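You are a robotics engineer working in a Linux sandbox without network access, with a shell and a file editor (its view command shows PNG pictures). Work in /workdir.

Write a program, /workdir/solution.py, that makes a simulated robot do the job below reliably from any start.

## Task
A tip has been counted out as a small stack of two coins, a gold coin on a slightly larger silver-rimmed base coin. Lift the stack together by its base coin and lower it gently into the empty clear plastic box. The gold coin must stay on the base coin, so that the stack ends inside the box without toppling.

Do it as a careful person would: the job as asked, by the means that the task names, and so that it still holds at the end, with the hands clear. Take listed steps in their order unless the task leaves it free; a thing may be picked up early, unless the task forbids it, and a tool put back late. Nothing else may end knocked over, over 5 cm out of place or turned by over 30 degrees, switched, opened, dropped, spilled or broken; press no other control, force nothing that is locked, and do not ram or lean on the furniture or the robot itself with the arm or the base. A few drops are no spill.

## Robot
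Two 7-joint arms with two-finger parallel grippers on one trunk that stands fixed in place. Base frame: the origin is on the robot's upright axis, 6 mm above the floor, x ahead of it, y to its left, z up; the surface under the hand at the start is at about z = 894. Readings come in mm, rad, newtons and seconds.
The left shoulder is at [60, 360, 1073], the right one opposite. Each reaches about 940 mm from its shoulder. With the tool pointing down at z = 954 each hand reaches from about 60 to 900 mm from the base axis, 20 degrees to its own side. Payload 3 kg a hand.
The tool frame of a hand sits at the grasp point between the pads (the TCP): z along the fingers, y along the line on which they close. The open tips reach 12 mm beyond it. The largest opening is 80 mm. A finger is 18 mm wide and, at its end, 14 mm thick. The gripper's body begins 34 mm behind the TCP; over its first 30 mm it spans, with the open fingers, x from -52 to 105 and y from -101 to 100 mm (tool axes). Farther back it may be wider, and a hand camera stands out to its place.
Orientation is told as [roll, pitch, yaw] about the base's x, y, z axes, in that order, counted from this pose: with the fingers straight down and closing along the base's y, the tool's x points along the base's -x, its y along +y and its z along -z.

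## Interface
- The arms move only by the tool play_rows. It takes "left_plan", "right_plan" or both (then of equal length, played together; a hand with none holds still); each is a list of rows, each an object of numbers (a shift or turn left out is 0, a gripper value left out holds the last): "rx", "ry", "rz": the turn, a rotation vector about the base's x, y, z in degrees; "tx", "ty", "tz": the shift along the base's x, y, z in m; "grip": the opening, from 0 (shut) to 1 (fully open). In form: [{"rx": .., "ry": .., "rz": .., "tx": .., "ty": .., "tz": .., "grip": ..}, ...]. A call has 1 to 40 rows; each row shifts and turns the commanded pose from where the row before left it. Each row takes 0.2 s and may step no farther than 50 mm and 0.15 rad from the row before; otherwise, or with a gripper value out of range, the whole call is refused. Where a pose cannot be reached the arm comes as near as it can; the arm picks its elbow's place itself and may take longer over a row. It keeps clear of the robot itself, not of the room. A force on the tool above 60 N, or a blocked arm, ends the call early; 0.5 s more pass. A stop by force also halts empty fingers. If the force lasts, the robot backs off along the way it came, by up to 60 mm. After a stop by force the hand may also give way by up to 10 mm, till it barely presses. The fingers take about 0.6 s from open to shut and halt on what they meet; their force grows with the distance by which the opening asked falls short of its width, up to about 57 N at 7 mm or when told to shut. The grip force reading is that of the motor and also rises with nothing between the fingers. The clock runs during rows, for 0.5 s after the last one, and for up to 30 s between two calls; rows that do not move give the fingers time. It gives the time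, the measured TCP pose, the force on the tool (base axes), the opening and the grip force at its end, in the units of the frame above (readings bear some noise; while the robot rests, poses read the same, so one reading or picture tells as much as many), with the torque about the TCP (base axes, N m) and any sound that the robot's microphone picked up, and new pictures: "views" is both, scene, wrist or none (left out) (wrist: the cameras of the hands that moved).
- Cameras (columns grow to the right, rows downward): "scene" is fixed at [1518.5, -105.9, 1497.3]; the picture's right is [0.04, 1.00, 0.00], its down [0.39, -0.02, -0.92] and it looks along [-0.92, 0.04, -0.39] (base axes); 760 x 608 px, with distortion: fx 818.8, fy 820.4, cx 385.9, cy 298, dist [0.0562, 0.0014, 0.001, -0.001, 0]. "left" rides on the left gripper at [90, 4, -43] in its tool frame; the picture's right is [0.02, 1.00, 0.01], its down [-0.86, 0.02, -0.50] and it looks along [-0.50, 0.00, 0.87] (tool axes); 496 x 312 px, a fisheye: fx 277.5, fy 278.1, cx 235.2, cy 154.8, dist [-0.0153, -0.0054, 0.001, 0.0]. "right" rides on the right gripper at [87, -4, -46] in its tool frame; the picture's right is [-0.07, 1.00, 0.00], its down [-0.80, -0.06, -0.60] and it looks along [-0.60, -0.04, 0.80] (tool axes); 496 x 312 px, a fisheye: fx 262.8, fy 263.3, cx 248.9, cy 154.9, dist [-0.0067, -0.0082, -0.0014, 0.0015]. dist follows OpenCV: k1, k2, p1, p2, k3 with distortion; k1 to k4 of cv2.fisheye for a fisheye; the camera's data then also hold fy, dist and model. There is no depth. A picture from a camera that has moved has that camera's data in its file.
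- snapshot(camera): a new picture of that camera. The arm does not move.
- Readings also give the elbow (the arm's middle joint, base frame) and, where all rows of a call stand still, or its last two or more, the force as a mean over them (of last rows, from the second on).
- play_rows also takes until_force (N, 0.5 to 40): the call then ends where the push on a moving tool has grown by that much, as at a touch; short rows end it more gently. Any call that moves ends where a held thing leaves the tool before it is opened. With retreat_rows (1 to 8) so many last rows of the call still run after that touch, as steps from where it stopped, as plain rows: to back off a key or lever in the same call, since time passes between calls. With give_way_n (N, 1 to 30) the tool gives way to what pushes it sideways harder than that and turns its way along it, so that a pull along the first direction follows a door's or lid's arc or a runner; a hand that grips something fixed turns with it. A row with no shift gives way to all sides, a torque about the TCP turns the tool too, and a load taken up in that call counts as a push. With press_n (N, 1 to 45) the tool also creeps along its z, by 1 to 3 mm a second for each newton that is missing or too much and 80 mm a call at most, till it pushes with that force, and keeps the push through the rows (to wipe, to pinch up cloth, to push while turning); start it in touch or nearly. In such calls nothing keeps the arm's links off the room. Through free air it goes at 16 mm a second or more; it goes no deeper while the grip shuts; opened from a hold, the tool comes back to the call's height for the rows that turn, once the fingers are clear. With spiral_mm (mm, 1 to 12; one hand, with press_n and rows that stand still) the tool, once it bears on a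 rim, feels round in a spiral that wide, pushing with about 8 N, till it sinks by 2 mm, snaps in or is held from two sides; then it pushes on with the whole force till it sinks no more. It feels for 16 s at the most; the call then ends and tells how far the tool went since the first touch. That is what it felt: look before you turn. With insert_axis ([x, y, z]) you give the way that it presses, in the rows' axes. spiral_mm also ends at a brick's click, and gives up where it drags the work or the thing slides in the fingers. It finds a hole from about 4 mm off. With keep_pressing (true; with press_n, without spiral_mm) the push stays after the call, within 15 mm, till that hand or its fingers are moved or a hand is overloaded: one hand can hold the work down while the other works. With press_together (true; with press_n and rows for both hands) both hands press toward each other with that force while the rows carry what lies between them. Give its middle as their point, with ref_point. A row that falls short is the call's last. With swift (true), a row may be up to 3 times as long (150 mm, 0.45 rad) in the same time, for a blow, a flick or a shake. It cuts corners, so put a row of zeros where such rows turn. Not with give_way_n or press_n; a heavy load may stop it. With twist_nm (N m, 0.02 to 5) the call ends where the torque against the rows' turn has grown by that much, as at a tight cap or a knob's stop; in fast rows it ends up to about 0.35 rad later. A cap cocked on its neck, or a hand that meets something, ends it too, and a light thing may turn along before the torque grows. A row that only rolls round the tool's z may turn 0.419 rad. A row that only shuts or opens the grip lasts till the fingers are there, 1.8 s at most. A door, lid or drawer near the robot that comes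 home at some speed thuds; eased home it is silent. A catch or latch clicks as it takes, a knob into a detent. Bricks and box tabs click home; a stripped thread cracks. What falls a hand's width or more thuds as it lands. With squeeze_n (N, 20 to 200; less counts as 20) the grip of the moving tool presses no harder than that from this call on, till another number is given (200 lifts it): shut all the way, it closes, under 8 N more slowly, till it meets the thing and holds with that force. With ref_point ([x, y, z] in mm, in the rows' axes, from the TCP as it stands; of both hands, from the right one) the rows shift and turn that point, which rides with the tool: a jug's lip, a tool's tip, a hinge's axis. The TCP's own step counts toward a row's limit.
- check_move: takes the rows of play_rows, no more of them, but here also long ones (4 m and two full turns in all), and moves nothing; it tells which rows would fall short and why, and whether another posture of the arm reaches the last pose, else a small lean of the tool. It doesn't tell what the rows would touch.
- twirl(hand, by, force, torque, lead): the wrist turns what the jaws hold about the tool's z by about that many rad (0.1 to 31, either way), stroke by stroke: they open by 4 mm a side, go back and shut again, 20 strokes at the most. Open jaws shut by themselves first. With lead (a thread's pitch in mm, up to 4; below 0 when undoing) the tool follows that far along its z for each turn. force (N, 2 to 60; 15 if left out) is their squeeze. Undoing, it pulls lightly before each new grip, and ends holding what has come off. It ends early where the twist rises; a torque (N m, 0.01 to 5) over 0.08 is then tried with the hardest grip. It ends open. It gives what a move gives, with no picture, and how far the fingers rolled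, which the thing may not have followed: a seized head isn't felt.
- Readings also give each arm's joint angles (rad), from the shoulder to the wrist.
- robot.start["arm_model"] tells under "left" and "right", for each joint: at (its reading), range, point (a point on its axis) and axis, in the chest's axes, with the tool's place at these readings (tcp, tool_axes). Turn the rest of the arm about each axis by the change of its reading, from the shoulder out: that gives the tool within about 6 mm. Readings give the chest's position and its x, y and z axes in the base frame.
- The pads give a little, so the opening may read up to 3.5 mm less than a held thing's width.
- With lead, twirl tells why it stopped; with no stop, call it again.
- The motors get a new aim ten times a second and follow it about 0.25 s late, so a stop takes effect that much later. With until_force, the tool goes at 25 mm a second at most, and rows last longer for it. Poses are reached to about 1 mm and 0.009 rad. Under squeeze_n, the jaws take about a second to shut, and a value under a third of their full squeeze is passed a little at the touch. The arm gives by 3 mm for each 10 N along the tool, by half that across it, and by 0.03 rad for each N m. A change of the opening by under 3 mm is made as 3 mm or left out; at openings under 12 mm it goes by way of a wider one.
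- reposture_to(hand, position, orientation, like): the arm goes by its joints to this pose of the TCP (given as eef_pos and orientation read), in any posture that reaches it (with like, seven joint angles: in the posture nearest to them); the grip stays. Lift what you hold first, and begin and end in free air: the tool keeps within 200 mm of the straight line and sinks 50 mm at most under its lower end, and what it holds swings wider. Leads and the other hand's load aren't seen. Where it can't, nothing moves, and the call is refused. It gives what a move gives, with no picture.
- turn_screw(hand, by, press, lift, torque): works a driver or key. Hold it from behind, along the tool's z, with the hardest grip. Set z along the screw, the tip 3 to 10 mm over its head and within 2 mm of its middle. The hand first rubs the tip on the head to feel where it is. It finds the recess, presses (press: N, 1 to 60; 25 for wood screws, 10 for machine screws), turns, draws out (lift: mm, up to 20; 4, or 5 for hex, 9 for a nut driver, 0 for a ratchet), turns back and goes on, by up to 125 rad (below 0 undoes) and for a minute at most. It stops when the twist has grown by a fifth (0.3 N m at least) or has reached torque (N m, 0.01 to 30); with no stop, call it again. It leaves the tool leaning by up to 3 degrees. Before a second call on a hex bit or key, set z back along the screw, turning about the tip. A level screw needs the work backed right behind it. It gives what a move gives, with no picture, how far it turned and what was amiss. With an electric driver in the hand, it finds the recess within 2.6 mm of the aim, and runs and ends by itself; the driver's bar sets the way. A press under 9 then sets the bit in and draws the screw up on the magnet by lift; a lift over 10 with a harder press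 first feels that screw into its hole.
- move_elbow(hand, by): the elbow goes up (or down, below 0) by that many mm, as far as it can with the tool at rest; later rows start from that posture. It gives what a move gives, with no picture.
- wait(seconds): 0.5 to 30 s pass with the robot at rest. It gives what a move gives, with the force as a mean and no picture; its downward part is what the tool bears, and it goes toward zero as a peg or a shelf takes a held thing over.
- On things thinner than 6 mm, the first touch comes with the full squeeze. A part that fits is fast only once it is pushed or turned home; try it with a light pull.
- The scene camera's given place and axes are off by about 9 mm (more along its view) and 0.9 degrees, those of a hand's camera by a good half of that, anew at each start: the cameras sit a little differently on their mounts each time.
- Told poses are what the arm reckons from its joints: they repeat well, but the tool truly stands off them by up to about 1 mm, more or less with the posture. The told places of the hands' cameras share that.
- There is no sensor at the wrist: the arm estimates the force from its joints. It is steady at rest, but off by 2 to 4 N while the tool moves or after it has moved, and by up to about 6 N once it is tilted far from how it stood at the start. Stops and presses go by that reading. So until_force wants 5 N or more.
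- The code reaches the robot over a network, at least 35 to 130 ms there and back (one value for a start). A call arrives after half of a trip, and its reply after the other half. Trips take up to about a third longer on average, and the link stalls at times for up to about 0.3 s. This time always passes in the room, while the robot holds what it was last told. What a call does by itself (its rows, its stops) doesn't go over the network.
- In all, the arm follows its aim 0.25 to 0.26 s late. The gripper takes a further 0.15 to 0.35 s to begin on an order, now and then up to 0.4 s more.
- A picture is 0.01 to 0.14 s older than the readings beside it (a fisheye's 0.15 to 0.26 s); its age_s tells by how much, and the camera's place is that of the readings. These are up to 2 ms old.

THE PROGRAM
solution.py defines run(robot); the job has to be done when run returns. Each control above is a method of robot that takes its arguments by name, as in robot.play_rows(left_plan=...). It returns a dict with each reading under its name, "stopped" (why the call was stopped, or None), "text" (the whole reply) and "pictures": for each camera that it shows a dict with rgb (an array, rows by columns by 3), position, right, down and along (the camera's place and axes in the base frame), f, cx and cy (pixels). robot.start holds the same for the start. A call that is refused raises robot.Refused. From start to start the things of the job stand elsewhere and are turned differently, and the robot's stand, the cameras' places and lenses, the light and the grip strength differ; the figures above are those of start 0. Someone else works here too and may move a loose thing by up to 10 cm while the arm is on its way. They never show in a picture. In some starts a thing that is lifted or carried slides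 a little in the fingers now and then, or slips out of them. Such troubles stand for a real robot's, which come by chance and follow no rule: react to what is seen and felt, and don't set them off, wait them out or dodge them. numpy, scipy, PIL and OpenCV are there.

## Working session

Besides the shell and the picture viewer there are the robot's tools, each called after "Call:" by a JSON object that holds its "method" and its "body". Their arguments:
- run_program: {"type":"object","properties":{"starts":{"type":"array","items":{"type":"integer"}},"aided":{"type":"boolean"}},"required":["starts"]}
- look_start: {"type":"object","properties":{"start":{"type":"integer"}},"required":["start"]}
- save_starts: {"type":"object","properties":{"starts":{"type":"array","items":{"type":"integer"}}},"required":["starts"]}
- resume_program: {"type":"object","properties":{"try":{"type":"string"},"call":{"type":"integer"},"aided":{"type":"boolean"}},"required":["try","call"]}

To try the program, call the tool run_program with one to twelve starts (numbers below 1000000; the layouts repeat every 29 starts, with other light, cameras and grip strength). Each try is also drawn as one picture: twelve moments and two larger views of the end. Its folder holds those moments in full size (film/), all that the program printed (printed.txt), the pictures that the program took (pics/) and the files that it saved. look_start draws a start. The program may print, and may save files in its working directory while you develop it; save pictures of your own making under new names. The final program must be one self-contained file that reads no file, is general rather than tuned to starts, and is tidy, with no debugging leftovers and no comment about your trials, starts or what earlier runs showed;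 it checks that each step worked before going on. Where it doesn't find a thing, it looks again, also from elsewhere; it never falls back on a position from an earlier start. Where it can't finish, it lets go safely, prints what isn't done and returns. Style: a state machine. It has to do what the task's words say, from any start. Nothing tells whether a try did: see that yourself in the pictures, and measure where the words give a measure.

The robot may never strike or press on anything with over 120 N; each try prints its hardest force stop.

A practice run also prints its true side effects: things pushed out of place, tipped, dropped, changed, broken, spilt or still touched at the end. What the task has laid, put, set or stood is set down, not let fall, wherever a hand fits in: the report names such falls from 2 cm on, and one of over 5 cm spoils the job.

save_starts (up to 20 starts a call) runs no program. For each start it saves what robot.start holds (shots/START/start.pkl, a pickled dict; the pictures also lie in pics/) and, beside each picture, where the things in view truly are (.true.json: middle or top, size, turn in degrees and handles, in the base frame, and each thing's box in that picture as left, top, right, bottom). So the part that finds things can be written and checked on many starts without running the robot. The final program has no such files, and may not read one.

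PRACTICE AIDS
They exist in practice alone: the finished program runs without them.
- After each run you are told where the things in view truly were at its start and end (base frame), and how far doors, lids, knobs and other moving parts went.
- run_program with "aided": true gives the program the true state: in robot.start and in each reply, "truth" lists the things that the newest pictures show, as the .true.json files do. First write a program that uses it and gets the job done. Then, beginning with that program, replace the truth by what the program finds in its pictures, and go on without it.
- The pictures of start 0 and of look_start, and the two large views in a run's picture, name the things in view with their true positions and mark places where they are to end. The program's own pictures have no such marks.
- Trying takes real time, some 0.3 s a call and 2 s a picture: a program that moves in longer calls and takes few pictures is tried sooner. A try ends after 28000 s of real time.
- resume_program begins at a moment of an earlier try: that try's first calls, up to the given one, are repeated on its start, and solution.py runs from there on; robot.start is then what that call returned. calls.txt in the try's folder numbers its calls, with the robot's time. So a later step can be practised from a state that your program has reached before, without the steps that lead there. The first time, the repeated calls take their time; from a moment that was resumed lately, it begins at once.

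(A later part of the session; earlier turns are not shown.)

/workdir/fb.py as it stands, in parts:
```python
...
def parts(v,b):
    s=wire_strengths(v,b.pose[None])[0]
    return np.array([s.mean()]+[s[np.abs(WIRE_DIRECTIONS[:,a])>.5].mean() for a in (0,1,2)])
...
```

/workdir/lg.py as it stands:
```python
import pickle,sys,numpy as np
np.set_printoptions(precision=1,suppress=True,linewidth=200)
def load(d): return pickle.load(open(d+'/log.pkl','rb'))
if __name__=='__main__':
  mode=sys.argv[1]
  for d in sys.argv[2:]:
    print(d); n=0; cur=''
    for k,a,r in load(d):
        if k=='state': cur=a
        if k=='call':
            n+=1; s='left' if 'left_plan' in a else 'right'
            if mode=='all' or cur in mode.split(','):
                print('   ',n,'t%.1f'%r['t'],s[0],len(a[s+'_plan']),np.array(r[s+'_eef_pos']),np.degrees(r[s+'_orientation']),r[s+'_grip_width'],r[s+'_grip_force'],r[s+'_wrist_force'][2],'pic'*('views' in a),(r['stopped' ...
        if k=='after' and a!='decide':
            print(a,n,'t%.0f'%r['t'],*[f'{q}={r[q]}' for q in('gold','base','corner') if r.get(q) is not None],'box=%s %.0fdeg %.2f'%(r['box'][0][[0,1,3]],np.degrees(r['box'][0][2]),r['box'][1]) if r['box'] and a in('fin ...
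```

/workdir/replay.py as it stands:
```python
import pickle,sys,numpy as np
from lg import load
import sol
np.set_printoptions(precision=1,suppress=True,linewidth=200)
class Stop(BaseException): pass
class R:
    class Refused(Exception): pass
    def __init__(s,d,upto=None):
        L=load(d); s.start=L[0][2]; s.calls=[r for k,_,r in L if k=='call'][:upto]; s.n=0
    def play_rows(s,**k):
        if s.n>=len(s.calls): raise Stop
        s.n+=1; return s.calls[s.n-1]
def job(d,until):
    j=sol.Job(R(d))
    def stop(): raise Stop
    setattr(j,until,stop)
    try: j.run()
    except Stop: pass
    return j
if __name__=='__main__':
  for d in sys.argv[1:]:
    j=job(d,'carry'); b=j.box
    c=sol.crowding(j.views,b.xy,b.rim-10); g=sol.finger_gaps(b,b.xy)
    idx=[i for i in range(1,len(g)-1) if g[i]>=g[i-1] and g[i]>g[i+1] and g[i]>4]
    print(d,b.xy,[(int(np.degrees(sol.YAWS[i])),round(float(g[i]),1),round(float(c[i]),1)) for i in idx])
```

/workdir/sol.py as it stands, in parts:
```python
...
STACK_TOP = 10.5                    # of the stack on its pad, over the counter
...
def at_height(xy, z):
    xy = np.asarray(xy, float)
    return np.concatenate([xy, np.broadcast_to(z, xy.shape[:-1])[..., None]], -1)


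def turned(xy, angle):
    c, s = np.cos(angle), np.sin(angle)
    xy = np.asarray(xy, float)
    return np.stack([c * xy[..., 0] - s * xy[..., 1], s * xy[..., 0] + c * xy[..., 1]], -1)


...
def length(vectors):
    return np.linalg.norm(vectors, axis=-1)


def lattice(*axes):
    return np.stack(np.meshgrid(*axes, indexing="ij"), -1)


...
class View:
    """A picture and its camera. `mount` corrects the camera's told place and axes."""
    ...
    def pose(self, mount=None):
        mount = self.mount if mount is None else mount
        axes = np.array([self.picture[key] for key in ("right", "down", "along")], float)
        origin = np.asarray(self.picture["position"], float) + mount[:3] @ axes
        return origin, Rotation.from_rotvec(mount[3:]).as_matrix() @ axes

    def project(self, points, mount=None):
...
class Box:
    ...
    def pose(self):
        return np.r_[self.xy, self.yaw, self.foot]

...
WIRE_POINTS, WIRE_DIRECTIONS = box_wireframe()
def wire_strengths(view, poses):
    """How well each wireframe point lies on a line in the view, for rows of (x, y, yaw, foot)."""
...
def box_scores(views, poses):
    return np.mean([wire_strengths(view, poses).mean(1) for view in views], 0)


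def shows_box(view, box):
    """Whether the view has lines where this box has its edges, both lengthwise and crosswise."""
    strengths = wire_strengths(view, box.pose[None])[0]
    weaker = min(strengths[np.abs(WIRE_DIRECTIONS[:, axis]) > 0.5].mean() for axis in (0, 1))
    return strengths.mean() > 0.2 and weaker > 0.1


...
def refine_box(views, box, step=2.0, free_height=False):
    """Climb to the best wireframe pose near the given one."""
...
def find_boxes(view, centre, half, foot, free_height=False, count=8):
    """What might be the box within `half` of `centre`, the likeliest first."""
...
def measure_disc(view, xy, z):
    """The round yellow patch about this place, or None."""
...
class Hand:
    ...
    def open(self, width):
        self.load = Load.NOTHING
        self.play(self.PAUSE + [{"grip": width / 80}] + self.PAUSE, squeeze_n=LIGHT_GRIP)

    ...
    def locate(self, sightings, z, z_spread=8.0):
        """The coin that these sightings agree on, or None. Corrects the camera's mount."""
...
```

Call:
{"method": "run_program", "body": {"starts": [189,172,117,112,140], "aided": true}}

```text
start 189: the program ran to its end; ended at 60 s after 24 calls; force stops 0; side effects: none; picture: runs/057_start189/film.png
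truly, at the start (base frame, mm): two euro coin middle [622.0, 108.0, 916.0], turned -85.0 degrees; note box middle [595.0, -53.0, 953.0], turned 39.0 degrees; fifty cent coin middle [622.0, 108.0, 918.0], turned -85.0 degrees; receipt pad middle [622.0, 108.0, 912.0], turned -85.0 degrees; pay out key middle [781.0, 146.0, 942.0], slid to -0.0 (shut 0.0, open 2.0); plus five key middle [819.0, 149.0, 942.0], slid to -0.0 (shut 0.0, open 2.0); ok key middle [785.0, 95.0, 942.0], slid to -0.0 (shut 0.0, open 2.0); comma key middle [758.0, -157.0, 928.0], slid to -0.0 (shut 0.0, open 2.0); zero key middle [751.0, -130.0, 928.0], slid to -0.0 (shut 0.0, open 2.0); equals key middle [765.0, -184.0, 928.0], slid to -0.0 (shut 0.0, open 2.0); plus key middle [772.0, -211.0, 928.0], slid to -0.0 (shut 0.0, open 2.0); plus ten key middle [823.0, 98.0, 942.0], slid to -0.0 (shut 0.0, open 2.0); two key middle [783.0, -151.0, 928.0], slid to -0.0 (shut 0.0, open 2.0); one key middle [777.0, -124.0, 928.0], slid to -0.0 (shut 0.0, open 2.0); three key middle [790.0, -178.0, 928.0], slid to -0.0 (shut 0.0, open 2.0); minus key middle [797.0, -205.0, 928.0], slid to -0.0 (shut 0.0, open 2.0)
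truly, at the end (base frame, mm): two euro coin middle [622.0, 108.0, 916.0], turned -85.0 degrees; note box middle [595.0, -53.0, 953.0], turned 39.0 degrees; fifty cent coin middle [622.0, 108.0, 918.0], turned -85.0 degrees; receipt pad middle [622.0, 108.0, 912.0], turned -85.0 degrees; pay out key middle [781.0, 146.0, 942.0], slid to -0.0 (shut 0.0, open 2.0); ok key middle [785.0, 95.0, 942.0], slid to -0.0 (shut 0.0, open 2.0); player card middle [802.0, -4.0, 957.0], turned -94.0 degrees; plus five key middle [819.0, 149.0, 942.0], slid to -0.0 (shut 0.0, open 2.0); plus ten key middle [823.0, 98.0, 942.0], slid to -0.0 (shut 0.0, open 2.0); player card middle [837.0, -6.0, 957.0], turned -94.0 degrees; card terminal middle [851.0, 126.0, 937.0], turned -85.0 degrees; zero key middle [751.0, -130.0, 928.0], slid to -0.0 (shut 0.0, open 2.0); one key middle [777.0, -124.0, 928.0], slid to -0.0 (shut 0.0, open 2.0); player card middle [873.0, -8.0, 957.0], turned -94.0 degrees; card rack middle [871.0, -8.0, 922.0], turned -94.0 degrees; four key middle [802.0, -117.0, 928.0], slid to -0.0 (shut 0.0, open 2.0)
truly, parts that move: pay out key slides from 0 (shut) to 2 (open) mm: -0 at the start, -0 to -0 on the way, -0 at the end; plus five key slides from 0 (shut) to 2 (open) mm: -0 at the start, -0 to -0 on the way, -0 at the end; ok key slides from 0 (shut) to 2 (open) mm: -0 at the start, -0 to -0 on the way, -0 at the end; comma key slides from 0 (shut) to 2 (open) mm: -0 at the start, -0 to -0 on the way, -0 at the end; zero key slides from 0 (shut) to 2 (open) mm: -0 at the start, -0 to -0 on the way, -0 at the end; equals key slides from 0 (shut) to 2 (open) mm: -0 at the start, -0 to -0 on the way, -0 at the end; plus key slides from 0 (shut) to 2 (open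) mm: -0 at the start, -0 to -0 on the way, -0 at the end; plus ten key slides from 0 (shut) to 2 (open) mm: -0 at the start, -0 to -0 on the way, -0 at the end
Done: the coins lie stacked in the box.
Sgb

start 172: the program ran to its end; ended at 63 s after 24 calls; force stops 0; side effects: none; picture: runs/057_start172/film.png
truly, at the start (base frame, mm): two euro coin middle [684.0, 74.0, 898.0], turned -90.0 degrees; note box middle [684.0, -172.0, 935.0], turned 128.0 degrees; plus key middle [811.0, -252.0, 911.0], slid to -0.0 (shut 0.0, open 2.0); equals key middle [807.0, -225.0, 911.0], slid to -0.0 (shut 0.0, open 2.0); ten euro banknote middle [849.0, -325.0, 896.0], its own corners [[786.0, -360.0, 895.0], [913.0, -357.0, 895.0], [911.0, -290.0, 895.0], [785.0, -293.0, 895.0]], 100% lying open; minus key middle [836.0, -249.0, 911.0], slid to -0.0 (shut 0.0, open 2.0); comma key middle [804.0, -197.0, 911.0], slid to -0.0 (shut 0.0, open 2.0); three key middle [833.0, -221.0, 911.0], slid to -0.0 (shut 0.0, open 2.0); zero key middle [800.0, -169.0, 911.0], slid to -0.0 (shut 0.0, open 2.0); two key middle [829.0, -194.0, 911.0], slid to -0.0 (shut 0.0, open 2.0); times key middle [862.0, -246.0, 911.0], slid to -0.0 (shut 0.0, open 2.0); six key middle [859.0, -218.0, 911.0], slid to -0.0 (shut 0.0, open 2.0)
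truly, at the end (base frame, mm): two euro coin middle [684.0, 74.0, 898.0], turned -90.0 degrees; note box middle [684.0, -172.0, 935.0], turned 128.0 degrees; fifty cent coin middle [684.0, 74.0, 901.0], turned -90.0 degrees; receipt pad middle [684.0, 74.0, 894.0], turned -90.0 degrees; ok key middle [846.0, 48.0, 925.0], slid to -0.0 (shut 0.0, open 2.0); pay out key middle [846.0, 100.0, 925.0], slid to -0.0 (shut 0.0, open 2.0); player card middle [807.0, -85.0, 939.0], turned -83.0 degrees; plus ten key middle [884.0, 48.0, 925.0], slid to -0.0 (shut 0.0, open 2.0); plus five key middle [884.0, 100.0, 925.0], slid to -0.0 (shut 0.0, open 2.0); player card middle [843.0, -81.0, 939.0], turned -83.0 degrees; player card middle [879.0, -76.0, 939.0], turned -83.0 degrees; card rack middle [877.0, -76.0, 904.0], turned -83.0 degrees; card terminal middle [914.0, 74.0, 919.0], turned -90.0 degrees; zero key middle [800.0, -169.0, 911.0], slid to -0.0 (shut 0.0, open 2.0); player card middle [914.0, -72.0, 939.0], turned -83.0 degrees; one key middle [826.0, -166.0, 911.0], slid to -0.0 (shut 0.0, open 2.0)
truly, parts that move: plus key slides from 0 (shut) to 2 (open) mm: -0 at the start, -0 to -0 on the way, -0 at the end; equals key slides from 0 (shut) to 2 (open) mm: -0 at the start, -0 to -0 on the way, -0 at the end; minus key slides from 0 (shut) to 2 (open) mm: -0 at the start, -0 to -0 on the way, -0 at the end; comma key slides from 0 (shut) to 2 (open) mm: -0 at the start, -0 to -0 on the way, -0 at the end; three key slides from 0 (shut) to 2 (open) mm: -0 at the start, -0 to -0 on the way, -0 at the end; zero key slides from 0 (shut) to 2 (open) mm: -0 at the start, -0 to -0 on the way, -0 at the end; two key slides from 0 (shut) to 2 (open) mm: -0 at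 the start, -0 to -0 on the way, -0 at the end; times key slides from 0 (shut) to 2 (open) mm: -0 at the start, -0 to -0 on the way, -0 at the end
Done: the coins lie stacked in the box.
Sgb

start 117: the program ran to its end; ended at 60 s after 24 calls; force stops 0; side effects: none; picture: runs/057_start117/film.png
truly, at the start (base frame, mm): two euro coin middle [650.0, 128.0, 908.0], turned -83.0 degrees; note box middle [645.0, -56.0, 945.0], turned 114.0 degrees; fifty cent coin middle [650.0, 128.0, 910.0], turned -83.0 degrees; receipt pad middle [650.0, 128.0, 904.0], turned -83.0 degrees; pay out key middle [808.0, 173.0, 934.0], slid to -0.0 (shut 0.0, open 2.0); plus key middle [798.0, -170.0, 920.0], slid to -0.0 (shut 0.0, open 2.0); ok key middle [814.0, 121.0, 934.0], slid to -0.0 (shut 0.0, open 2.0); plus five key middle [846.0, 177.0, 934.0], slid to -0.0 (shut 0.0, open 2.0); equals key middle [798.0, -142.0, 920.0], slid to -0.0 (shut 0.0, open 2.0)
truly, at the end (base frame, mm): two euro coin middle [650.0, 128.0, 908.0], turned -83.0 degrees; note box middle [565.0, -108.0, 945.0], turned 112.0 degrees; fifty cent coin middle [650.0, 128.0, 910.0], turned -83.0 degrees; receipt pad middle [650.0, 128.0, 904.0], turned -83.0 degrees; pay out key middle [808.0, 173.0, 934.0], slid to -0.0 (shut 0.0, open 2.0); ok key middle [814.0, 121.0, 934.0], slid to -0.0 (shut 0.0, open 2.0); player card middle [784.0, 0.0, 949.0], turned -83.0 degrees; player card middle [820.0, 4.0, 949.0], turned -83.0 degrees; plus five key middle [846.0, 177.0, 934.0], slid to -0.0 (shut 0.0, open 2.0); plus ten key middle [852.0, 125.0, 934.0], slid to -0.0 (shut 0.0, open 2.0); player card middle [856.0, 8.0, 949.0], turned -83.0 degrees; card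 rack middle [854.0, 8.0, 914.0], turned -83.0 degrees; card terminal middle [879.0, 155.0, 929.0], turned -83.0 degrees; zero key middle [799.0, -86.0, 920.0], slid to -0.0 (shut 0.0, open 2.0); player card middle [892.0, 13.0, 949.0], turned -83.0 degrees; one key middle [825.0, -86.0, 920.0], slid to -0.0 (shut 0.0, open 2.0)
truly, parts that move: pay out key slides from 0 (shut) to 2 (open) mm: -0 at the start, -0 to -0 on the way, -0 at the end; plus key slides from 0 (shut) to 2 (open) mm: -0 at the start, -0 to -0 on the way, -0 at the end; ok key slides from 0 (shut) to 2 (open) mm: -0 at the start, -0 to -0 on the way, -0 at the end; plus five key slides from 0 (shut) to 2 (open) mm: -0 at the start, -0 to -0 on the way, -0 at the end; equals key slides from 0 (shut) to 2 (open) mm: -0 at the start, -0 to -0 on the way, -0 at the end; plus ten key slides from 0 (shut) to 2 (open) mm: -0 at the start, -0 to -0 on the way, -0 at the end; zero key slides from 0 (shut) to 2 (open) mm: -0 at the start, -0 to -0 on the way, -0 at the end; one key slides from 0 (shut) to 2 (open) mm: -0 at the start, -0 to -0 on the way, -0 at the end
Done: the coins lie stacked in the box.
Sgb

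start 112: the program ran to its end; ended at 62 s after 24 calls; force stops 0; side effects: none; picture: runs/057_start112/film.png
truly, at the start (base frame, mm): two euro coin middle [668.0, 30.0, 905.0], turned -97.0 degrees; note box middle [672.0, -259.0, 942.0], turned 6.0 degrees; plus key middle [762.0, -315.0, 918.0], slid to -0.0 (shut 0.0, open 2.0); equals key middle [765.0, -287.0, 918.0], slid to -0.0 (shut 0.0, open 2.0); comma key middle [769.0, -259.0, 918.0], slid to -0.0 (shut 0.0, open 2.0); minus key middle [788.0, -318.0, 918.0], slid to -0.0 (shut 0.0, open 2.0); zero key middle [772.0, -231.0, 918.0], slid to -0.0 (shut 0.0, open 2.0); three key middle [791.0, -290.0, 918.0], slid to -0.0 (shut 0.0, open 2.0); ten euro banknote middle [786.0, -385.0, 903.0], its own corners [[720.0, -413.0, 903.0], [846.0, -424.0, 903.0], [852.0, -357.0, 903.0], [726.0, -346.0, 903.0]], 100% lying open; two key middle [794.0, -262.0, 918.0], slid to -0.0 (shut 0.0, open 2.0); times key middle [814.0, -321.0, 918.0], slid to -0.0 (shut 0.0, open 2.0); one key middle [798.0, -234.0, 918.0], slid to -0.0 (shut 0.0, open 2.0); fifty cent coin middle [668.0, 30.0, 908.0], turned -97.0 degrees; six key middle [817.0, -293.0, 918.0], slid to -0.0 (shut 0.0, open 2.0); receipt pad middle [668.0, 30.0, 901.0], turned -97.0 degrees; five key middle [820.0, -265.0, 918.0], slid to -0.0 (shut 0.0, open 2.0)
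truly, at the end (base frame, mm): two euro coin middle [668.0, 30.0, 905.0], turned -97.0 degrees; note box middle [672.0, -259.0, 942.0], turned 6.0 degrees; fifty cent coin middle [668.0, 30.0, 908.0], turned -97.0 degrees; receipt pad middle [668.0, 30.0, 901.0], turned -97.0 degrees; ok key middle [826.0, -14.0, 932.0], slid to -0.0 (shut 0.0, open 2.0); pay out key middle [832.0, 38.0, 932.0], slid to -0.0 (shut 0.0, open 2.0); plus ten key middle [864.0, -18.0, 932.0], slid to -0.0 (shut 0.0, open 2.0); plus five key middle [870.0, 33.0, 932.0], slid to -0.0 (shut 0.0, open 2.0); player card middle [830.0, -118.0, 946.0], turned -97.0 degrees; player card middle [866.0, -122.0, 946.0], turned -97.0 degrees; card terminal middle [897.0, 4.0, 926.0], turned -97.0 degrees; zero key middle [772.0, -231.0, 918.0], slid to -0.0 (shut 0.0, open 2.0); player card middle [902.0, -126.0, 946.0], turned -97.0 degrees; one key middle [798.0, -234.0, 918.0], slid to -0.0 (shut 0.0, open 2.0); card rack middle [900.0, -126.0, 911.0], turned -97.0 degrees; comma key middle [769.0, -259.0, 918.0], slid to -0.0 (shut 0.0, open 2.0)
truly, parts that move: plus key slides from 0 (shut) to 2 (open) mm: -0 at the start, -0 to -0 on the way, -0 at the end; equals key slides from 0 (shut) to 2 (open) mm: -0 at the start, -0 to -0 on the way, -0 at the end; comma key slides from 0 (shut) to 2 (open) mm: -0 at the start, -0 to -0 on the way, -0 at the end; minus key slides from 0 (shut) to 2 (open) mm: -0 at the start, -0 to -0 on the way, -0 at the end; zero key slides from 0 (shut) to 2 (open) mm: -0 at the start, -0 to -0 on the way, -0 at the end; three key slides from 0 (shut) to 2 (open) mm: -0 at the start, -0 to -0 on the way, -0 at the end; two key slides from 0 (shut) to 2 (open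) mm: -0 at the start, -0 to -0 on the way, -0 at the end; times key slides from 0 (shut) to 2 (open) mm: -0 at the start, -0 to -0 on the way, -0 at the end
Done: the coins lie stacked in the box.
Sgb

start 140: the program ran to its end; ended at 59 s after 24 calls; force stops 0; side effects: none; picture: runs/057_start140/film.png
truly, at the start (base frame, mm): two euro coin middle [630.0, 54.0, 913.0], turned -95.0 degrees; note box middle [572.0, -71.0, 950.0], turned 31.0 degrees; fifty cent coin middle [630.0, 54.0, 915.0], turned -95.0 degrees; receipt pad middle [630.0, 54.0, 909.0], turned -95.0 degrees; equals key middle [719.0, -258.0, 925.0], slid to -0.0 (shut 0.0, open 2.0); plus key middle [717.0, -286.0, 925.0], slid to -0.0 (shut 0.0, open 2.0); comma key middle [722.0, -230.0, 925.0], slid to -0.0 (shut 0.0, open 2.0); zero key middle [724.0, -202.0, 925.0], slid to -0.0 (shut 0.0, open 2.0); three key middle [745.0, -260.0, 925.0], slid to -0.0 (shut 0.0, open 2.0); minus key middle [743.0, -288.0, 925.0], slid to -0.0 (shut 0.0, open 2.0); two key middle [747.0, -232.0, 925.0], slid to -0.0 (shut 0.0, open 2.0); player card middle [732.0, -77.0, 953.0], turned -96.0 degrees; pay out key middle [794.0, 67.0, 939.0], slid to -0.0 (shut 0.0, open 2.0); one key middle [750.0, -205.0, 925.0], slid to -0.0 (shut 0.0, open 2.0); six key middle [771.0, -263.0, 925.0], slid to -0.0 (shut 0.0, open 2.0); times key middle [769.0, -290.0, 925.0], slid to -0.0 (shut 0.0, open 2.0)
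truly, at the end (base frame, mm): two euro coin middle [630.0, 54.0, 913.0], turned -95.0 degrees; note box middle [551.0, -135.0, 950.0], turned 33.0 degrees; fifty cent coin middle [630.0, 54.0, 915.0], turned -95.0 degrees; receipt pad middle [630.0, 54.0, 909.0], turned -95.0 degrees; player card middle [732.0, -77.0, 953.0], turned -96.0 degrees; ok key middle [790.0, 15.0, 939.0], slid to -0.0 (shut 0.0, open 2.0); pay out key middle [794.0, 67.0, 939.0], slid to -0.0 (shut 0.0, open 2.0); player card middle [768.0, -81.0, 953.0], turned -96.0 degrees; plus ten key middle [828.0, 12.0, 939.0], slid to -0.0 (shut 0.0, open 2.0); plus five key middle [832.0, 64.0, 939.0], slid to -0.0 (shut 0.0, open 2.0); player card middle [804.0, -84.0, 953.0], turned -96.0 degrees; card rack middle [802.0, -84.0, 919.0], turned -96.0 degrees; player card middle [840.0, -88.0, 953.0], turned -96.0 degrees; card terminal middle [860.0, 36.0, 934.0], turned -95.0 degrees; zero key middle [724.0, -202.0, 925.0], slid to -0.0 (shut 0.0, open 2.0); one key middle [750.0, -205.0, 925.0], slid to -0.0 (shut 0.0, open 2.0)
truly, parts that move: equals key slides from 0 (shut) to 2 (open) mm: -0 at the start, -0 to -0 on the way, -0 at the end; plus key slides from 0 (shut) to 2 (open) mm: -0 at the start, -0 to -0 on the way, -0 at the end; comma key slides from 0 (shut) to 2 (open) mm: -0 at the start, -0 to -0 on the way, -0 at the end; zero key slides from 0 (shut) to 2 (open) mm: -0 at the start, -0 to -0 on the way, -0 at the end; three key slides from 0 (shut) to 2 (open) mm: -0 at the start, -0 to -0 on the way, -0 at the end; minus key slides from 0 (shut) to 2 (open) mm: -0 at the start, -0 to -0 on the way, -0 at the end; two key slides from 0 (shut) to 2 (open) mm: -0 at the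 start, -0 to -0 on the way, -0 at the end; pay out key slides from 0 (shut) to 2 (open) mm: -0 at the start, -0 to -0 on the way, -0 at the end
Done: the coins lie stacked in the box.
Sgb
```

```bash
cd /workdir && cp sol.py solution.py && cat > fb3.py <<'E'
from fb import *
import pickle
for d in sorted(glob.glob('runs/057*')):
    L=[(n,r) for k,n,r in pickle.load(open(d+'/log.pkl','rb')) if k=='view']
    out=[];pads=[]
    for (name,h,y),(p,m,c,K) in L:
        v=View(p,m); b=K['note box']
        if name=='note box':
            tb=refine_box([v],Box(np.array(b['centre'][:2]),np.radians(b['yaw']),c),1.5)
            q=parts(v,tb); out.append('%2.0f/%2.0f%s'%(100*q[0],100*min(q[1:3]),'*' if shows_box(v,tb) else ' '))
        else: pads.append(v)
    print(d,'counter %.1f true %.1f'%(c,b['foot_top_z'][0])); print('  200:',' '.join(out[:7])); print('  150:',' '.join(out[7:][::-1]))
    xy=np.array(K['receipt pad']['centre'][:2])
    best=[]
    for i,v in enumerate(pads):
        for g in find_boxes(v,xy,120,c,True)[:3]:
            if length(g.xy-b['centre'][:2])<25: continue
            for j,w in enumerate(pads):
                if i!=j:
                    f=refine_box([w,v],g,free_height=True); best.append((round(float(f.score),2),bool(shows_box(v,f) and shows_box(w,f)),i,j))
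    print('  false:',sorted(set(best))[::-1][:5])
E
python3 fb3.py
```

```text
runs/057_start112 counter 901.5 true 898.0
  200: 21/ 5  22/13* 31/26* 21/20* 23/ 6  18/ 6  18/ 5 
  150: 19/28  20/27* 28/18* 17/19  26/15* 19/21  16/12 
  false: [(0.24, False, 0, 2), (0.23, False, 0, 3), (0.21, False, 3, 2), (0.18, False, 2, 3), (0.18, False, 2, 0)]
runs/057_start117 counter 905.5 true 901.0
  200: 18/17  16/16  12/17  16/15  14/ 0  19/20  17/22 
  150: 22/16* 27/20* 26/10* 27/16* 13/ 6  29/22*  2/-2 
  false: [(0.17, False, 0, 2), (0.14, False, 0, 3), (0.13, False, 3, 4), (0.13, False, 3, 1), (0.13, False, 0, 4)]
runs/057_start140 counter 906.1 true 906.0
  200: 30/14* 30/16* 38/11* 39/16* 27/20* 24/18* 28/11*
  150: 19/ 6  29/11* 24/ 7  41/11* 28/ 7  29/23* 28/22*
  false: [(0.19, False, 2, 1), (0.19, False, 0, 1), (0.16, False, 1, 3), (0.16, False, 1, 0), (0.15, False, 4, 1)]
runs/057_start172 counter 894.8 true 891.0
  200: 16/10  22/17* 25/21* 20/19* 17/ 9  18/11  19/14 
  150: 23/ 5  22/12* 22/13* 23/ 8  19/ 6  21/ 7  28/12*
  false: [(0.2, False, 3, 4), (0.19, False, 0, 2), (0.18, False, 4, 3), (0.17, False, 0, 4), (0.16, False, 0, 3)]
runs/057_start189 counter 902.4 true 909.0
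  200: 29/ 8  26/13* 22/ 1  27/16* 30/ 4  23/37* 38/30*
  150: 29/20* 30/ 5  18/-3  32/19* 34/20* 22/-24  33/29*
  false: [(0.31, False, 0, 4), (0.29, False, 4, 0), (0.29, False, 0, 4), (0.28, False, 0, 1), (0.27, False, 0, 2)]
```

```bash
cd /workdir && cat > fb4.py <<'E'
from fb import *
import pickle
tiles=[]
for d in sorted(glob.glob('runs/057*')):
    L=[(n,r) for k,n,r in pickle.load(open(d+'/log.pkl','rb')) if k=='view' and n[0]=='note box']
    b=L[-1][1][3]['note box']; c=L[-1][1][2]
    V=[View(p,m) for _,(p,m,c,K) in L]
    ok=[v for v,(_,r) in zip(V,L) if r[3]['note box']['centre']==b['centre']]
    tb=refine_box(ok,Box(np.array(b['centre'][:2]),np.radians(b['yaw']),c),2,True)
    tb=refine_box(ok,tb,1,True)
    print(d,b['size'],b['centre'],b['foot_top_z'],tb.pose,'%.2f'%tb.score,len(ok),L[0][1][1]*[1,1,1,100,100,100])
    out=[];own=[]
    for v in V:
        q=parts(v,tb); out.append('%2.0f/%2.0f%s'%(100*q[0],100*min(q[1:3]),'*' if shows_box(v,tb) else ' '))
        t2=refine_box([v],tb,1,True); q=parts(v,t2); own.append('%2.0f/%2.0f%s'%(100*q[0],100*min(q[1:3]),'*' if shows_box(v,t2) else ' '))
    print('  200:',' '.join(out[:7]),'   own',' '.join(own[:7])); print('  150:',' '.join(out[7:][::-1]),'   own',' '.join(own[7:][::-1]))
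    row=[]
    for i in (2,4,9):
        v=V[i]; P=v.project(at_height(turned(WIRE_POINTS[:,:2],tb.yaw)+tb.xy,WIRE_POINTS[:,2]+tb.foot)); s=wire_strengths(v,tb.pose[None])[0]
        im=cv2.resize(v.rgb.astype(np.uint8),None,fx=2,fy=2,interpolation=cv2.INTER_CUBIC)
        for p,q in zip(P,s): cv2.circle(im,tuple((p*2+.5).round().astype(int).tolist()),1,(0,200,0) if q>.2 else (255,0,0),-1)
        row.append(im[0:440,240:760])
    tiles.append(np.hstack(row))
Image.fromarray(np.vstack([tiles[i] for i in (1,3,4)])).save('/tmp/w.png')
E
python3 fb4.py
```

```text
runs/057_start112 [92.0, 92.0, 88.0] [672.0, -259.0, 942.0] [898.0, 986.0] [ 670.73 -258.26    0.11  904.96] 0.30 14 [ 3.22 -0.63  1.92  0.1   0.4   0.34]
  200: 37/23* 28/16* 35/18* 29/15* 39/33* 31/34* 21/23*    own 50/28* 38/18* 40/27* 32/21* 47/39* 40/33* 37/29*
  150: 30/41* 33/30* 36/37* 24/13* 34/24* 26/14* 18/19     own 53/46* 44/41* 42/34* 32/27* 43/34* 39/18* 45/25*
runs/057_start117 [92.0, 92.0, 88.0] [565.0, -108.0, 945.0] [901.0, 989.0] [ 562.31 -107.63    1.95  911.33] 0.35 6 [-1.18 -3.44  2.71  0.65 -0.05 -0.02]
  200: -7/-12  -4/-10  -6/-13  -6/-15  -6/-16  -3/-5  -3/-5     own -2/-3   6/-2  11/-1  16/-0  14/-1   8/-0   2/-1 
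  150: 29/29* 23/22* 50/38* 42/27* 35/-2  31/-3  -2/-3     own 60/53* 62/53* 56/51* 57/57* 56/61* 51/35*  1/-0 
runs/057_start140 [92.0, 92.0, 88.0] [551.0, -135.0, 950.0] [906.0, 994.0] [ 552.15 -133.96    0.58  910.09] 0.36 14 [-3.71 -0.03  5.24  0.75  0.49  0.36]
  200: 54/42* 55/18* 53/ 5  61/ 6  47/ 5  32/ 4  25/ 4     own 65/55* 65/35* 60/21* 72/41* 65/53* 57/38* 57/30*
  150: 22/26* 21/ 1  35/ 5  48/-4  38/-16  14/-25   2/-13     own 63/61* 67/50* 59/39* 68/52* 59/38* 51/30* 47/27*
runs/057_start172 [92.0, 92.0, 88.0] [684.0, -172.0, 935.0] [891.0, 979.0] [ 685.83 -173.42    2.24  890.95] 0.16 14 [ 1.34  5.29  0.48 -0.94 -1.94 -0.46]
  200:  8/-4  32/24* 40/35* 18/14  16/14   2/-4   9/-11     own 44/28* 49/41* 50/43* 40/27* 42/35* 39/22* 47/31*
  150: 17/10  32/20* 24/15* 11/-9   6/-7   2/-9   2/-15     own 61/48* 58/41* 48/38* 38/30* 37/29* 44/36* 47/36*
runs/057_start189 [92.0, 92.0, 88.0] [595.0, -53.0, 953.0] [909.0, 997.0] [598.36 -53.09   0.69 907.27] 0.18 14 [6.57 1.1  4.43 0.94 0.09 0.48]
  200: 15/ 2   4/-12   8/-5  19/12  18/ 9  24/19* 13/ 9     own 31/17* 29/18* 42/-5  44/ 9  31/23* 29/26* 34/-8 
  150: 28/11* 25/20* 18/16  24/16* 27/24* 15/ 2  19/21     own 30/17* 26/23* 24/23* 25/20* 29/27* 29/34* 27/36*
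```

View /tmp/w.png

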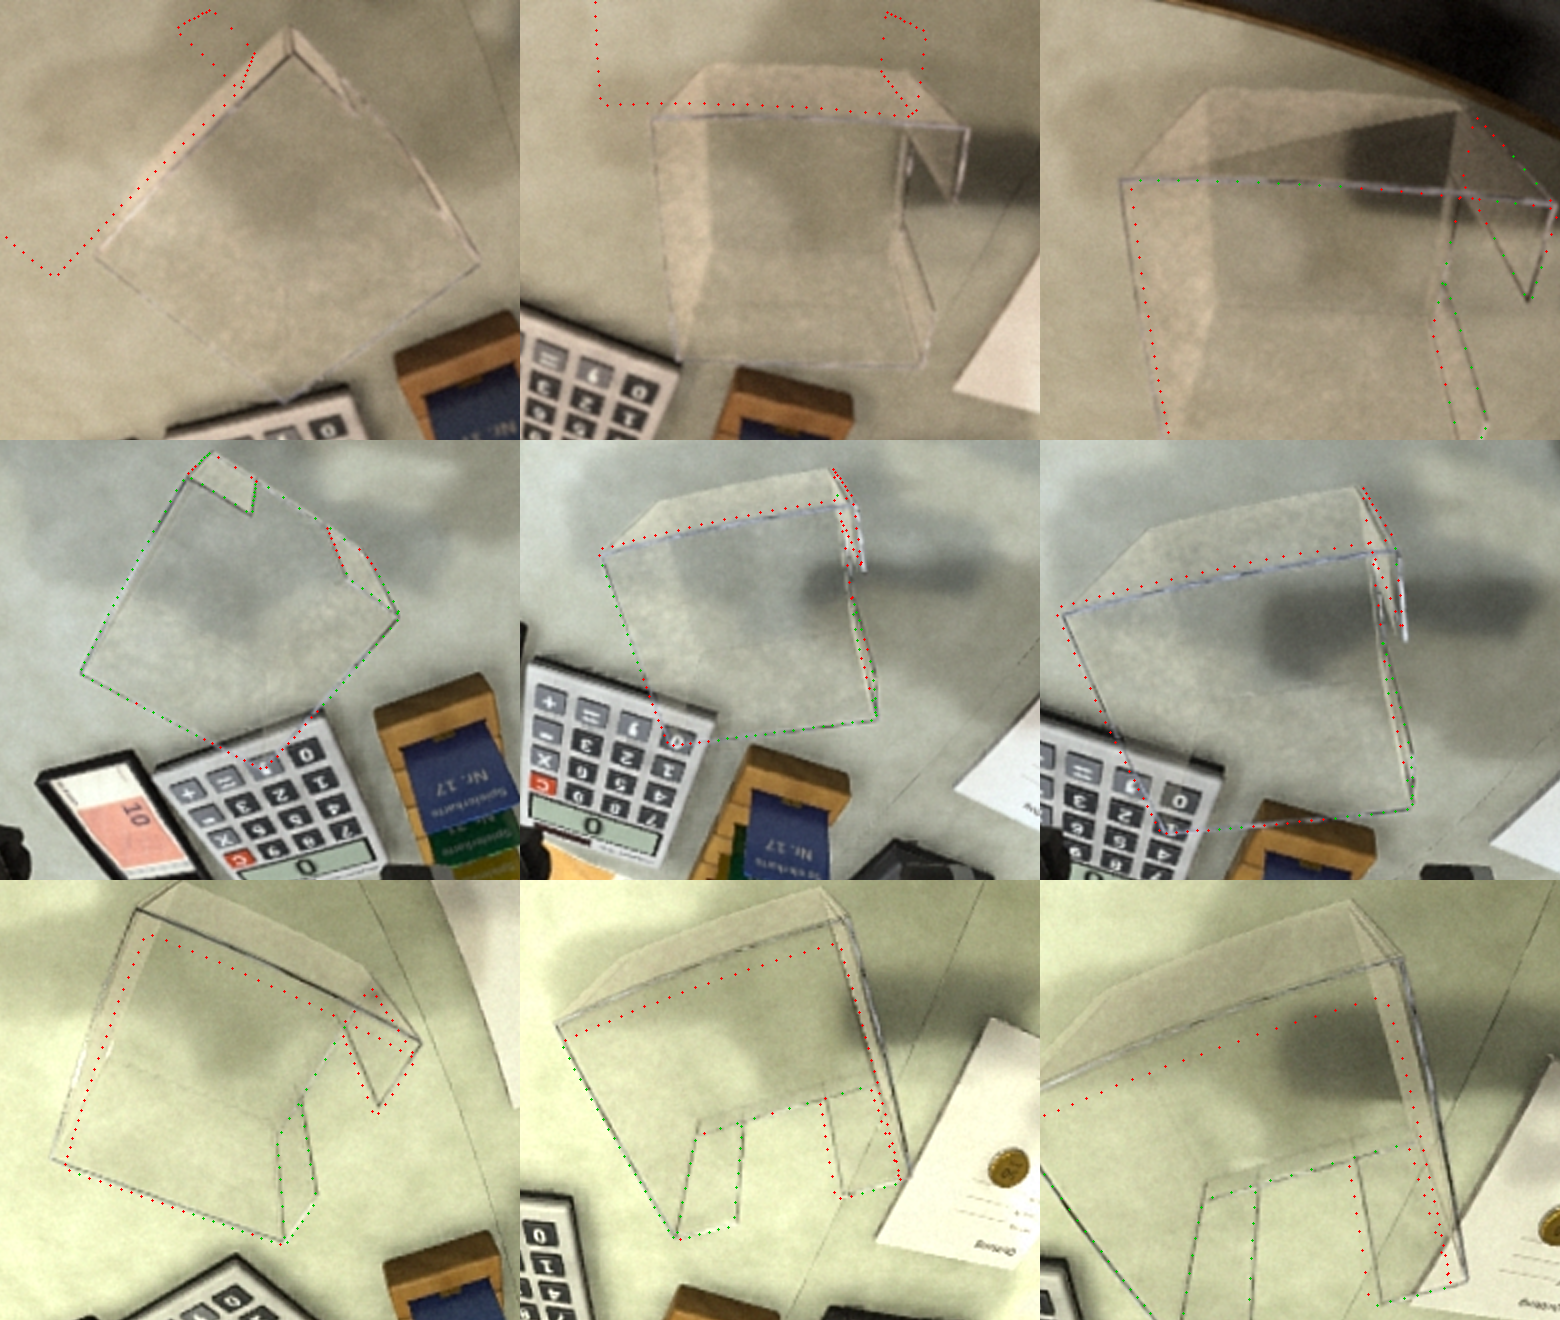

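```bash
cd /workdir && cat > fb5.py <<'E'
from fb import *
import pickle
from scipy.optimize import differential_evolution
for d in sorted(glob.glob('runs/057*')):
    log=pickle.load(open(d+'/log.pkl','rb'))
    L=[(n,r) for k,n,r in log if k=='view' and n[0]=='note box']
    m=L[0][1][1].copy(); m0=m.copy()
    V=[(View(p,m),Box(np.array(K['note box']['centre'][:2]),np.radians(K['note box']['yaw']),K['note box']['foot_top_z'][0])) for _,(p,_m,c,K) in L][::2]
    def f(x):
        m[:]=x
        return -np.mean([wire_strengths(v,b.pose[None]).mean() for v,b in V])
    r=differential_evolution(f,[(-16,16)]*3+[(-.035,.035)]*3,popsize=20,maxiter=90,seed=1,polish=False,tol=1e-3)
    f(r.x)
    print(d,'est',m0*[1,1,1,100,100,100],'true',r.x*[1,1,1,100,100,100],'score %.2f'%-r.fun)
E
time python3 fb5.py
```

```text
runs/057_start112 est [ 3.22 -0.63  1.92  0.1   0.4   0.34] true [ 4.09 -2.29  9.93 -0.75  1.36 -0.3 ] score 0.39
runs/057_start117 est [-1.18 -3.44  2.71  0.65 -0.05 -0.02] true [-0.91 -6.44 13.43  0.06 -0.28  0.02] score 0.46
runs/057_start140 est [-3.71 -0.03  5.24  0.75  0.49  0.36] true [-2.93 -1.46  9.85  0.43  1.29  0.25] score 0.52
runs/057_start172 est [ 1.34  5.29  0.48 -0.94 -1.94 -0.46] true [ 2.83  1.91 -3.58  0.1  -1.42 -1.2 ] score 0.47
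runs/057_start189 est [6.57 1.1  4.43 0.94 0.09 0.48] true [ 7.69  5.34 11.26 -0.87  1.    0.3 ] score 0.67
real	0m44.947s
user	0m44.943s
sys	0m0.162s
```

```bash
cd /workdir && cat > fb6.py <<'E'
from fb import *
import pickle,os,time
def pairs():
    """(label, first, second, counter, true xy)"""
    for d in sorted(glob.glob('runs/057*')):
        L={n:r for k,n,r in pickle.load(open(d+'/log.pkl','rb')) if k=='view'}
        def g(n,h,y): return next(r for k,r in L.items() if k[0]==n and k[1]==h and abs(k[2]-y)<.01)
        for n,a,b in [('note box',(200,-.4),(150,.4)),('note box',(200,-.4),(200,.4)),('note box',(200,0),(200,.8)),('note box',(150,-.8),(150,0)),
                      ('receipt pad',(200,-.4),(170,.4)),('receipt pad',(170,.4),(150,1.1)),('receipt pad',(200,-.4),(150,-1.1))]:
            A,B=g(n,*a),g(n,*b)
            if A[3]['note box']['centre']!=B[3]['note box']['centre']: continue
            yield d[-3:]+n[0],View(A[0],A[1]),View(B[0],B[1]),A[2],np.array(A[3]['note box']['centre'][:2]),np.array(A[3][n]['centre'][:2])
def wide(views,box,step=2.0,free_height=False):
    pose = box.pose
    near = np.arange(-2, 3)
    moves = lattice(near, near, near / 50, 2*np.arange(-3,4) if free_height else [0]).reshape(-1, 4)
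    sight = at_height(box.xy, box.rim) - views[0].pose()[0]
    moves[:, :2] += moves[:, 3:] * sight[:2] / min(sight[2], -50)
    while step > 0.4:
        scores = box_scores(views, pose + moves * step)
        pose = pose + moves[scores.argmax()] * step
        step *= 0.6
    return Box(pose[:2], pose[2], pose[3], scores.max(), tuple(views))
narrow=sol.refine_box
def attempt(first,second,c,spot,rf,heights=(0,)):
    sol.refine_box=rf
    G=sorted([g for h in heights for g in find_boxes(first,spot,70,c+h,True)],key=lambda b:-b.score)
    guess=G[0]; V=[second,first]
    opts=find_boxes(second,guess.xy,60,guess.foot)[:2]+[guess]
    box=max((rf(V,o,free_height=True) for o in opts),key=lambda o:o.score)
    own=[narrow([v],box,step=.8,free_height=True) for v in V]
    return box,'%s%2.0f%s own %2.0f%s dz%+3.0f'%('g' if shows_box(first,guess) else '-',100*box.score,'*' if all(shows_box(v,box) for v in V) else ' ',50*(own[0].score+own[1].score),'*' if all(map(shows_box,V,own)) else ' ',box.foot-c)
if __name__=='__main__':
    for lab,a,b,c,xy,spot in sorted(pairs(),key=lambda p:p[0][-1]):
        out=[attempt(a,b,c,spot,*v) for v in ((narrow,),(wide,),(narrow,(-9,0,9)))]
        print(lab,' | '.join('%s e%3.0f'%(s,length(bx.xy-xy)) for bx,s in out))
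E
time python3 fb6.py
```

```text
112n g21  own 28  dz -7 e  2 | g28* own 31* dz +4 e  2 | g36* own 41* dz +4 e  2
112n g37* own 44* dz +2 e  2 | g39* own 44* dz +4 e  2 | g39* own 44* dz +3 e  2
112n g36* own 37* dz +3 e  1 | g36* own 37* dz +3 e  1 | g36* own 37* dz +3 e  1
112n g32* own 39* dz +4 e  2 | g32* own 39* dz +4 e  2 | g32* own 39* dz +3 e  2
117n g13  own 18  dz -2 e  4 | g33  own 40* dz +5 e  2 | g33  own 40* dz +5 e  3
117n g29  own 34* dz +5 e  2 | g33  own 40* dz +6 e  3 | g34* own 39* dz +5 e  2
117n g36  own 59* dz +6 e  3 | g35  own 59* dz +5 e  3 | g36  own 59* dz +6 e  3
140n g53  own 61* dz +4 e  1 | g53  own 61* dz +4 e  1 | g53  own 61* dz +4 e  1
140n g58* own 63* dz +5 e  1 | g58* own 63* dz +5 e  1 | g58* own 63* dz +5 e  1
140n g54* own 65* dz +4 e  0 | g54* own 65* dz +4 e  0 | g54* own 65* dz +4 e  0
140n g47  own 70* dz +5 e  1 | g47  own 70* dz +5 e  1 | g47  own 70* dz +5 e  1
172n g25  own 43* dz -5 e  2 | g25  own 43* dz -5 e  3 | g25  own 44* dz -5 e  3
172n g30  own 46* dz -5 e  3 | g30  own 46* dz -5 e  3 | g30  own 46* dz -5 e  3
172n g29  own 39* dz -6 e  3 | g29  own 39* dz -6 e  3 | g29  own 39* dz -6 e  3
172n g31  own 49* dz -6 e  3 | g31  own 49* dz -6 e  3 | g31  own 49* dz -6 e  4
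189n g23  own 29* dz +2 e  5 | g29  own 56  dz+12 e  5 | g29  own 57  dz+12 e  5
189n g25* own 26* dz +3 e  4 | g29* own 33* dz +2 e  5 | g29* own 33* dz +2 e  4
189n g20  own 28* dz +1 e  5 | g27* own 30* dz +3 e  5 | g25* own 57* dz +7 e  0
189n g20  own 27* dz -1 e 12 | g20  own 27* dz -1 e 12 | g24  own 52  dz+11 e  6
112r g20  own 25  dz -3 e299 | g20  own 25  dz -3 e299 | g20  own 25  dz -3 e299
112r -18  own 20  dz -4 e261 | g19  own 23  dz-16 e261 | g17  own 18  dz -9 e257
112r g18  own 19  dz -3 e299 | g18  own 19  dz -3 e299 | g18  own 19  dz -3 e299
117r -14  own 15  dz -2 e246 | -14  own 15  dz -2 e246 | g12  own 17  dz -2 e241
117r - 7  own  9  dz +3 e257 | - 6  own  9  dz -9 e269 | g13  own 13  dz-10 e217
117r -17  own 18  dz -2 e246 | -17  own 18  dz -2 e246 | g12  own 14  dz -2 e241
140r g19  own 23  dz -3 e196 | g19  own 23  dz -3 e196 | g19  own 23  dz -3 e196
140r g19  own 19  dz -6 e175 | g14  own 22* dz-11 e175 | g18  own 19  dz -5 e175
140r g16  own 17  dz -3 e196 | g16  own 17  dz -3 e196 | g16  own 17  dz -3 e196
172r g16  own 25  dz -4 e254 | g16  own 27  dz -6 e253 | g18  own 30  dz -8 e252
172r g12  own 14  dz +0 e275 | g11  own 12  dz+14 e265 | g11  own 18  dz-17 e233
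172r g17  own 22  dz -3 e255 | g16  own 22  dz -2 e255 | g19  own 21  dz -8 e252
189r g28  own 30  dz -1 e168 | g28  own 30  dz -1 e168 | g28  own 30  dz -1 e168
189r g11  own 12  dz +3 e149 | g14  own 16  dz -9 e145 | g18  own 23  dz -9 e145
189r g26  own 29  dz +0 e168 | g26  own 29  dz +0 e168 | g26  own 29  dz +0 e168
real	2m9.275s
user	2m8.155s
sys	0m0.984s
```

```bash
cd /workdir && cat > fb7.py <<'E'
from fb6 import *
import replay
np.set_printoptions(precision=1,suppress=True,linewidth=200)
J={d[-3:]:replay.job(d,'find_box') for d in glob.glob('runs/057*')}
M={k:j.hand.mount.copy() for k,j in J.items()}
for lab,a,b,c,xy,spot in sorted(pairs(),key=lambda p:p[0][-1]):
    j=J[lab[:3]]; h=j.hand; h.mount[:]=M[lab[:3]]
    a,b=View(a.picture,h.mount),View(b.picture,h.mount)
    ds=[measure_disc(v,j.gold.xy,j.gold.place[2]) for v in (a,b)]
    info=[d and (round(float(d.roundness),2),bool(d.glare)) for d in ds]
    ds=[d for d in ds if d and not d.glare and d.roundness>.7]
    coin=h.locate(j.gold.sightings+ds,j.gold.place[2])
    c=(coin or j.gold).place[2]-STACK_TOP
    bx,s=attempt(a,b,c,spot,narrow)
    print(lab,s,'e%3.0f'%length(bx.xy-xy),info,bool(coin),h.mount*[1,1,1,100,100,100],'%.0f'%c)
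E
time python3 fb7.py | grep -v '^...r'
```

```text
112n g41* own 42* dz +3 e  1 [None, (0.79, False)] True [ 3.8  0.5  1.6 -0.   0.8 -0.2] 903
112n g41* own 45* dz +2 e  1 [None, (1.0, False)] True [3.6 0.4 1.5 0.  0.6 0. ] 903
112n g37* own 37* dz +2 e  1 [(0.98, False), (0.79, False)] True [ 3.2  1.3  2.2 -0.3  0.4 -0.2] 904
112n g37* own 39* dz +3 e  1 [None, (0.98, False)] True [ 3.8  0.6  1.7 -0.   0.8 -0.3] 904
117n g39* own 40* dz +2 e  1 [(1.0, False), (0.96, False)] True [-1.8 -0.6  3.8  0.2 -0.6  0.2] 910
117n g39* own 39* dz +3 e  1 [(1.0, False), (1.0, False)] True [-1.5 -0.8  2.8  0.5 -0.4  0.6] 910
117n g54* own 60* dz +3 e  1 [None, (0.85, False)] True [-1.4 -0.3  2.9  0.1 -0.2  0.3] 910
140n g61* own 61* dz +3 e  0 [(1.0, False), (0.98, False)] True [-3.6  3.3  5.2 -0.   0.5  0.3] 910
140n g63* own 64* dz +3 e  1 [(1.0, False), (0.96, False)] True [-3.7  3.5  5.3 -0.1  0.3  0.4] 910
140n g66* own 66* dz +2 e  1 [(1.0, False), (1.0, False)] True [-3.3  2.9  5.1  0.3  0.5  0.7] 911
140n g65* own 69* dz +2 e  1 [None, (1.0, False)] True [-3.4  3.   5.   0.3  0.5  0.5] 910
172n g43* own 44* dz +2 e  1 [(0.98, False), (1.0, False)] True [ 1.9  2.1 -3.9 -0.1 -1.6 -0.9] 889
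172n g46* own 47* dz +2 e  1 [(0.98, False), (1.0, False)] True [ 1.7  1.9 -3.8 -0.  -1.8 -0.9] 889
172n g40* own 40* dz +2 e  0 [(1.0, False), (0.96, False)] True [ 2.2  2.2 -4.8  0.1 -1.5 -0.8] 890
172n g47* own 49* dz +2 e  0 [None, (1.0, False)] True [ 2.1  3.3 -3.1 -0.8 -1.6 -0.9] 889
189n g70* own 70* dz +2 e  0 [(1.0, False), (1.0, False)] True [ 6.6  5.7  9.4 -0.3  0.6 -0.2] 909
189n g68* own 69* dz +2 e  0 [(1.0, False), (1.0, False)] True [ 6.5  5.6  9.8 -0.4  0.4 -0.1] 909
189n g63* own 64* dz +2 e  0 [(1.0, False), (0.98, False)] True [ 6.3  5.9 10.  -0.6  0.3  0. ] 909
189n g62* own 62* dz +2 e  0 [None, (1.0, False)] True [ 6.6  5.6  9.6 -0.3  0.6 -0.3] 909
real	1m1.332s
user	1m0.662s
sys	0m1.077s
```

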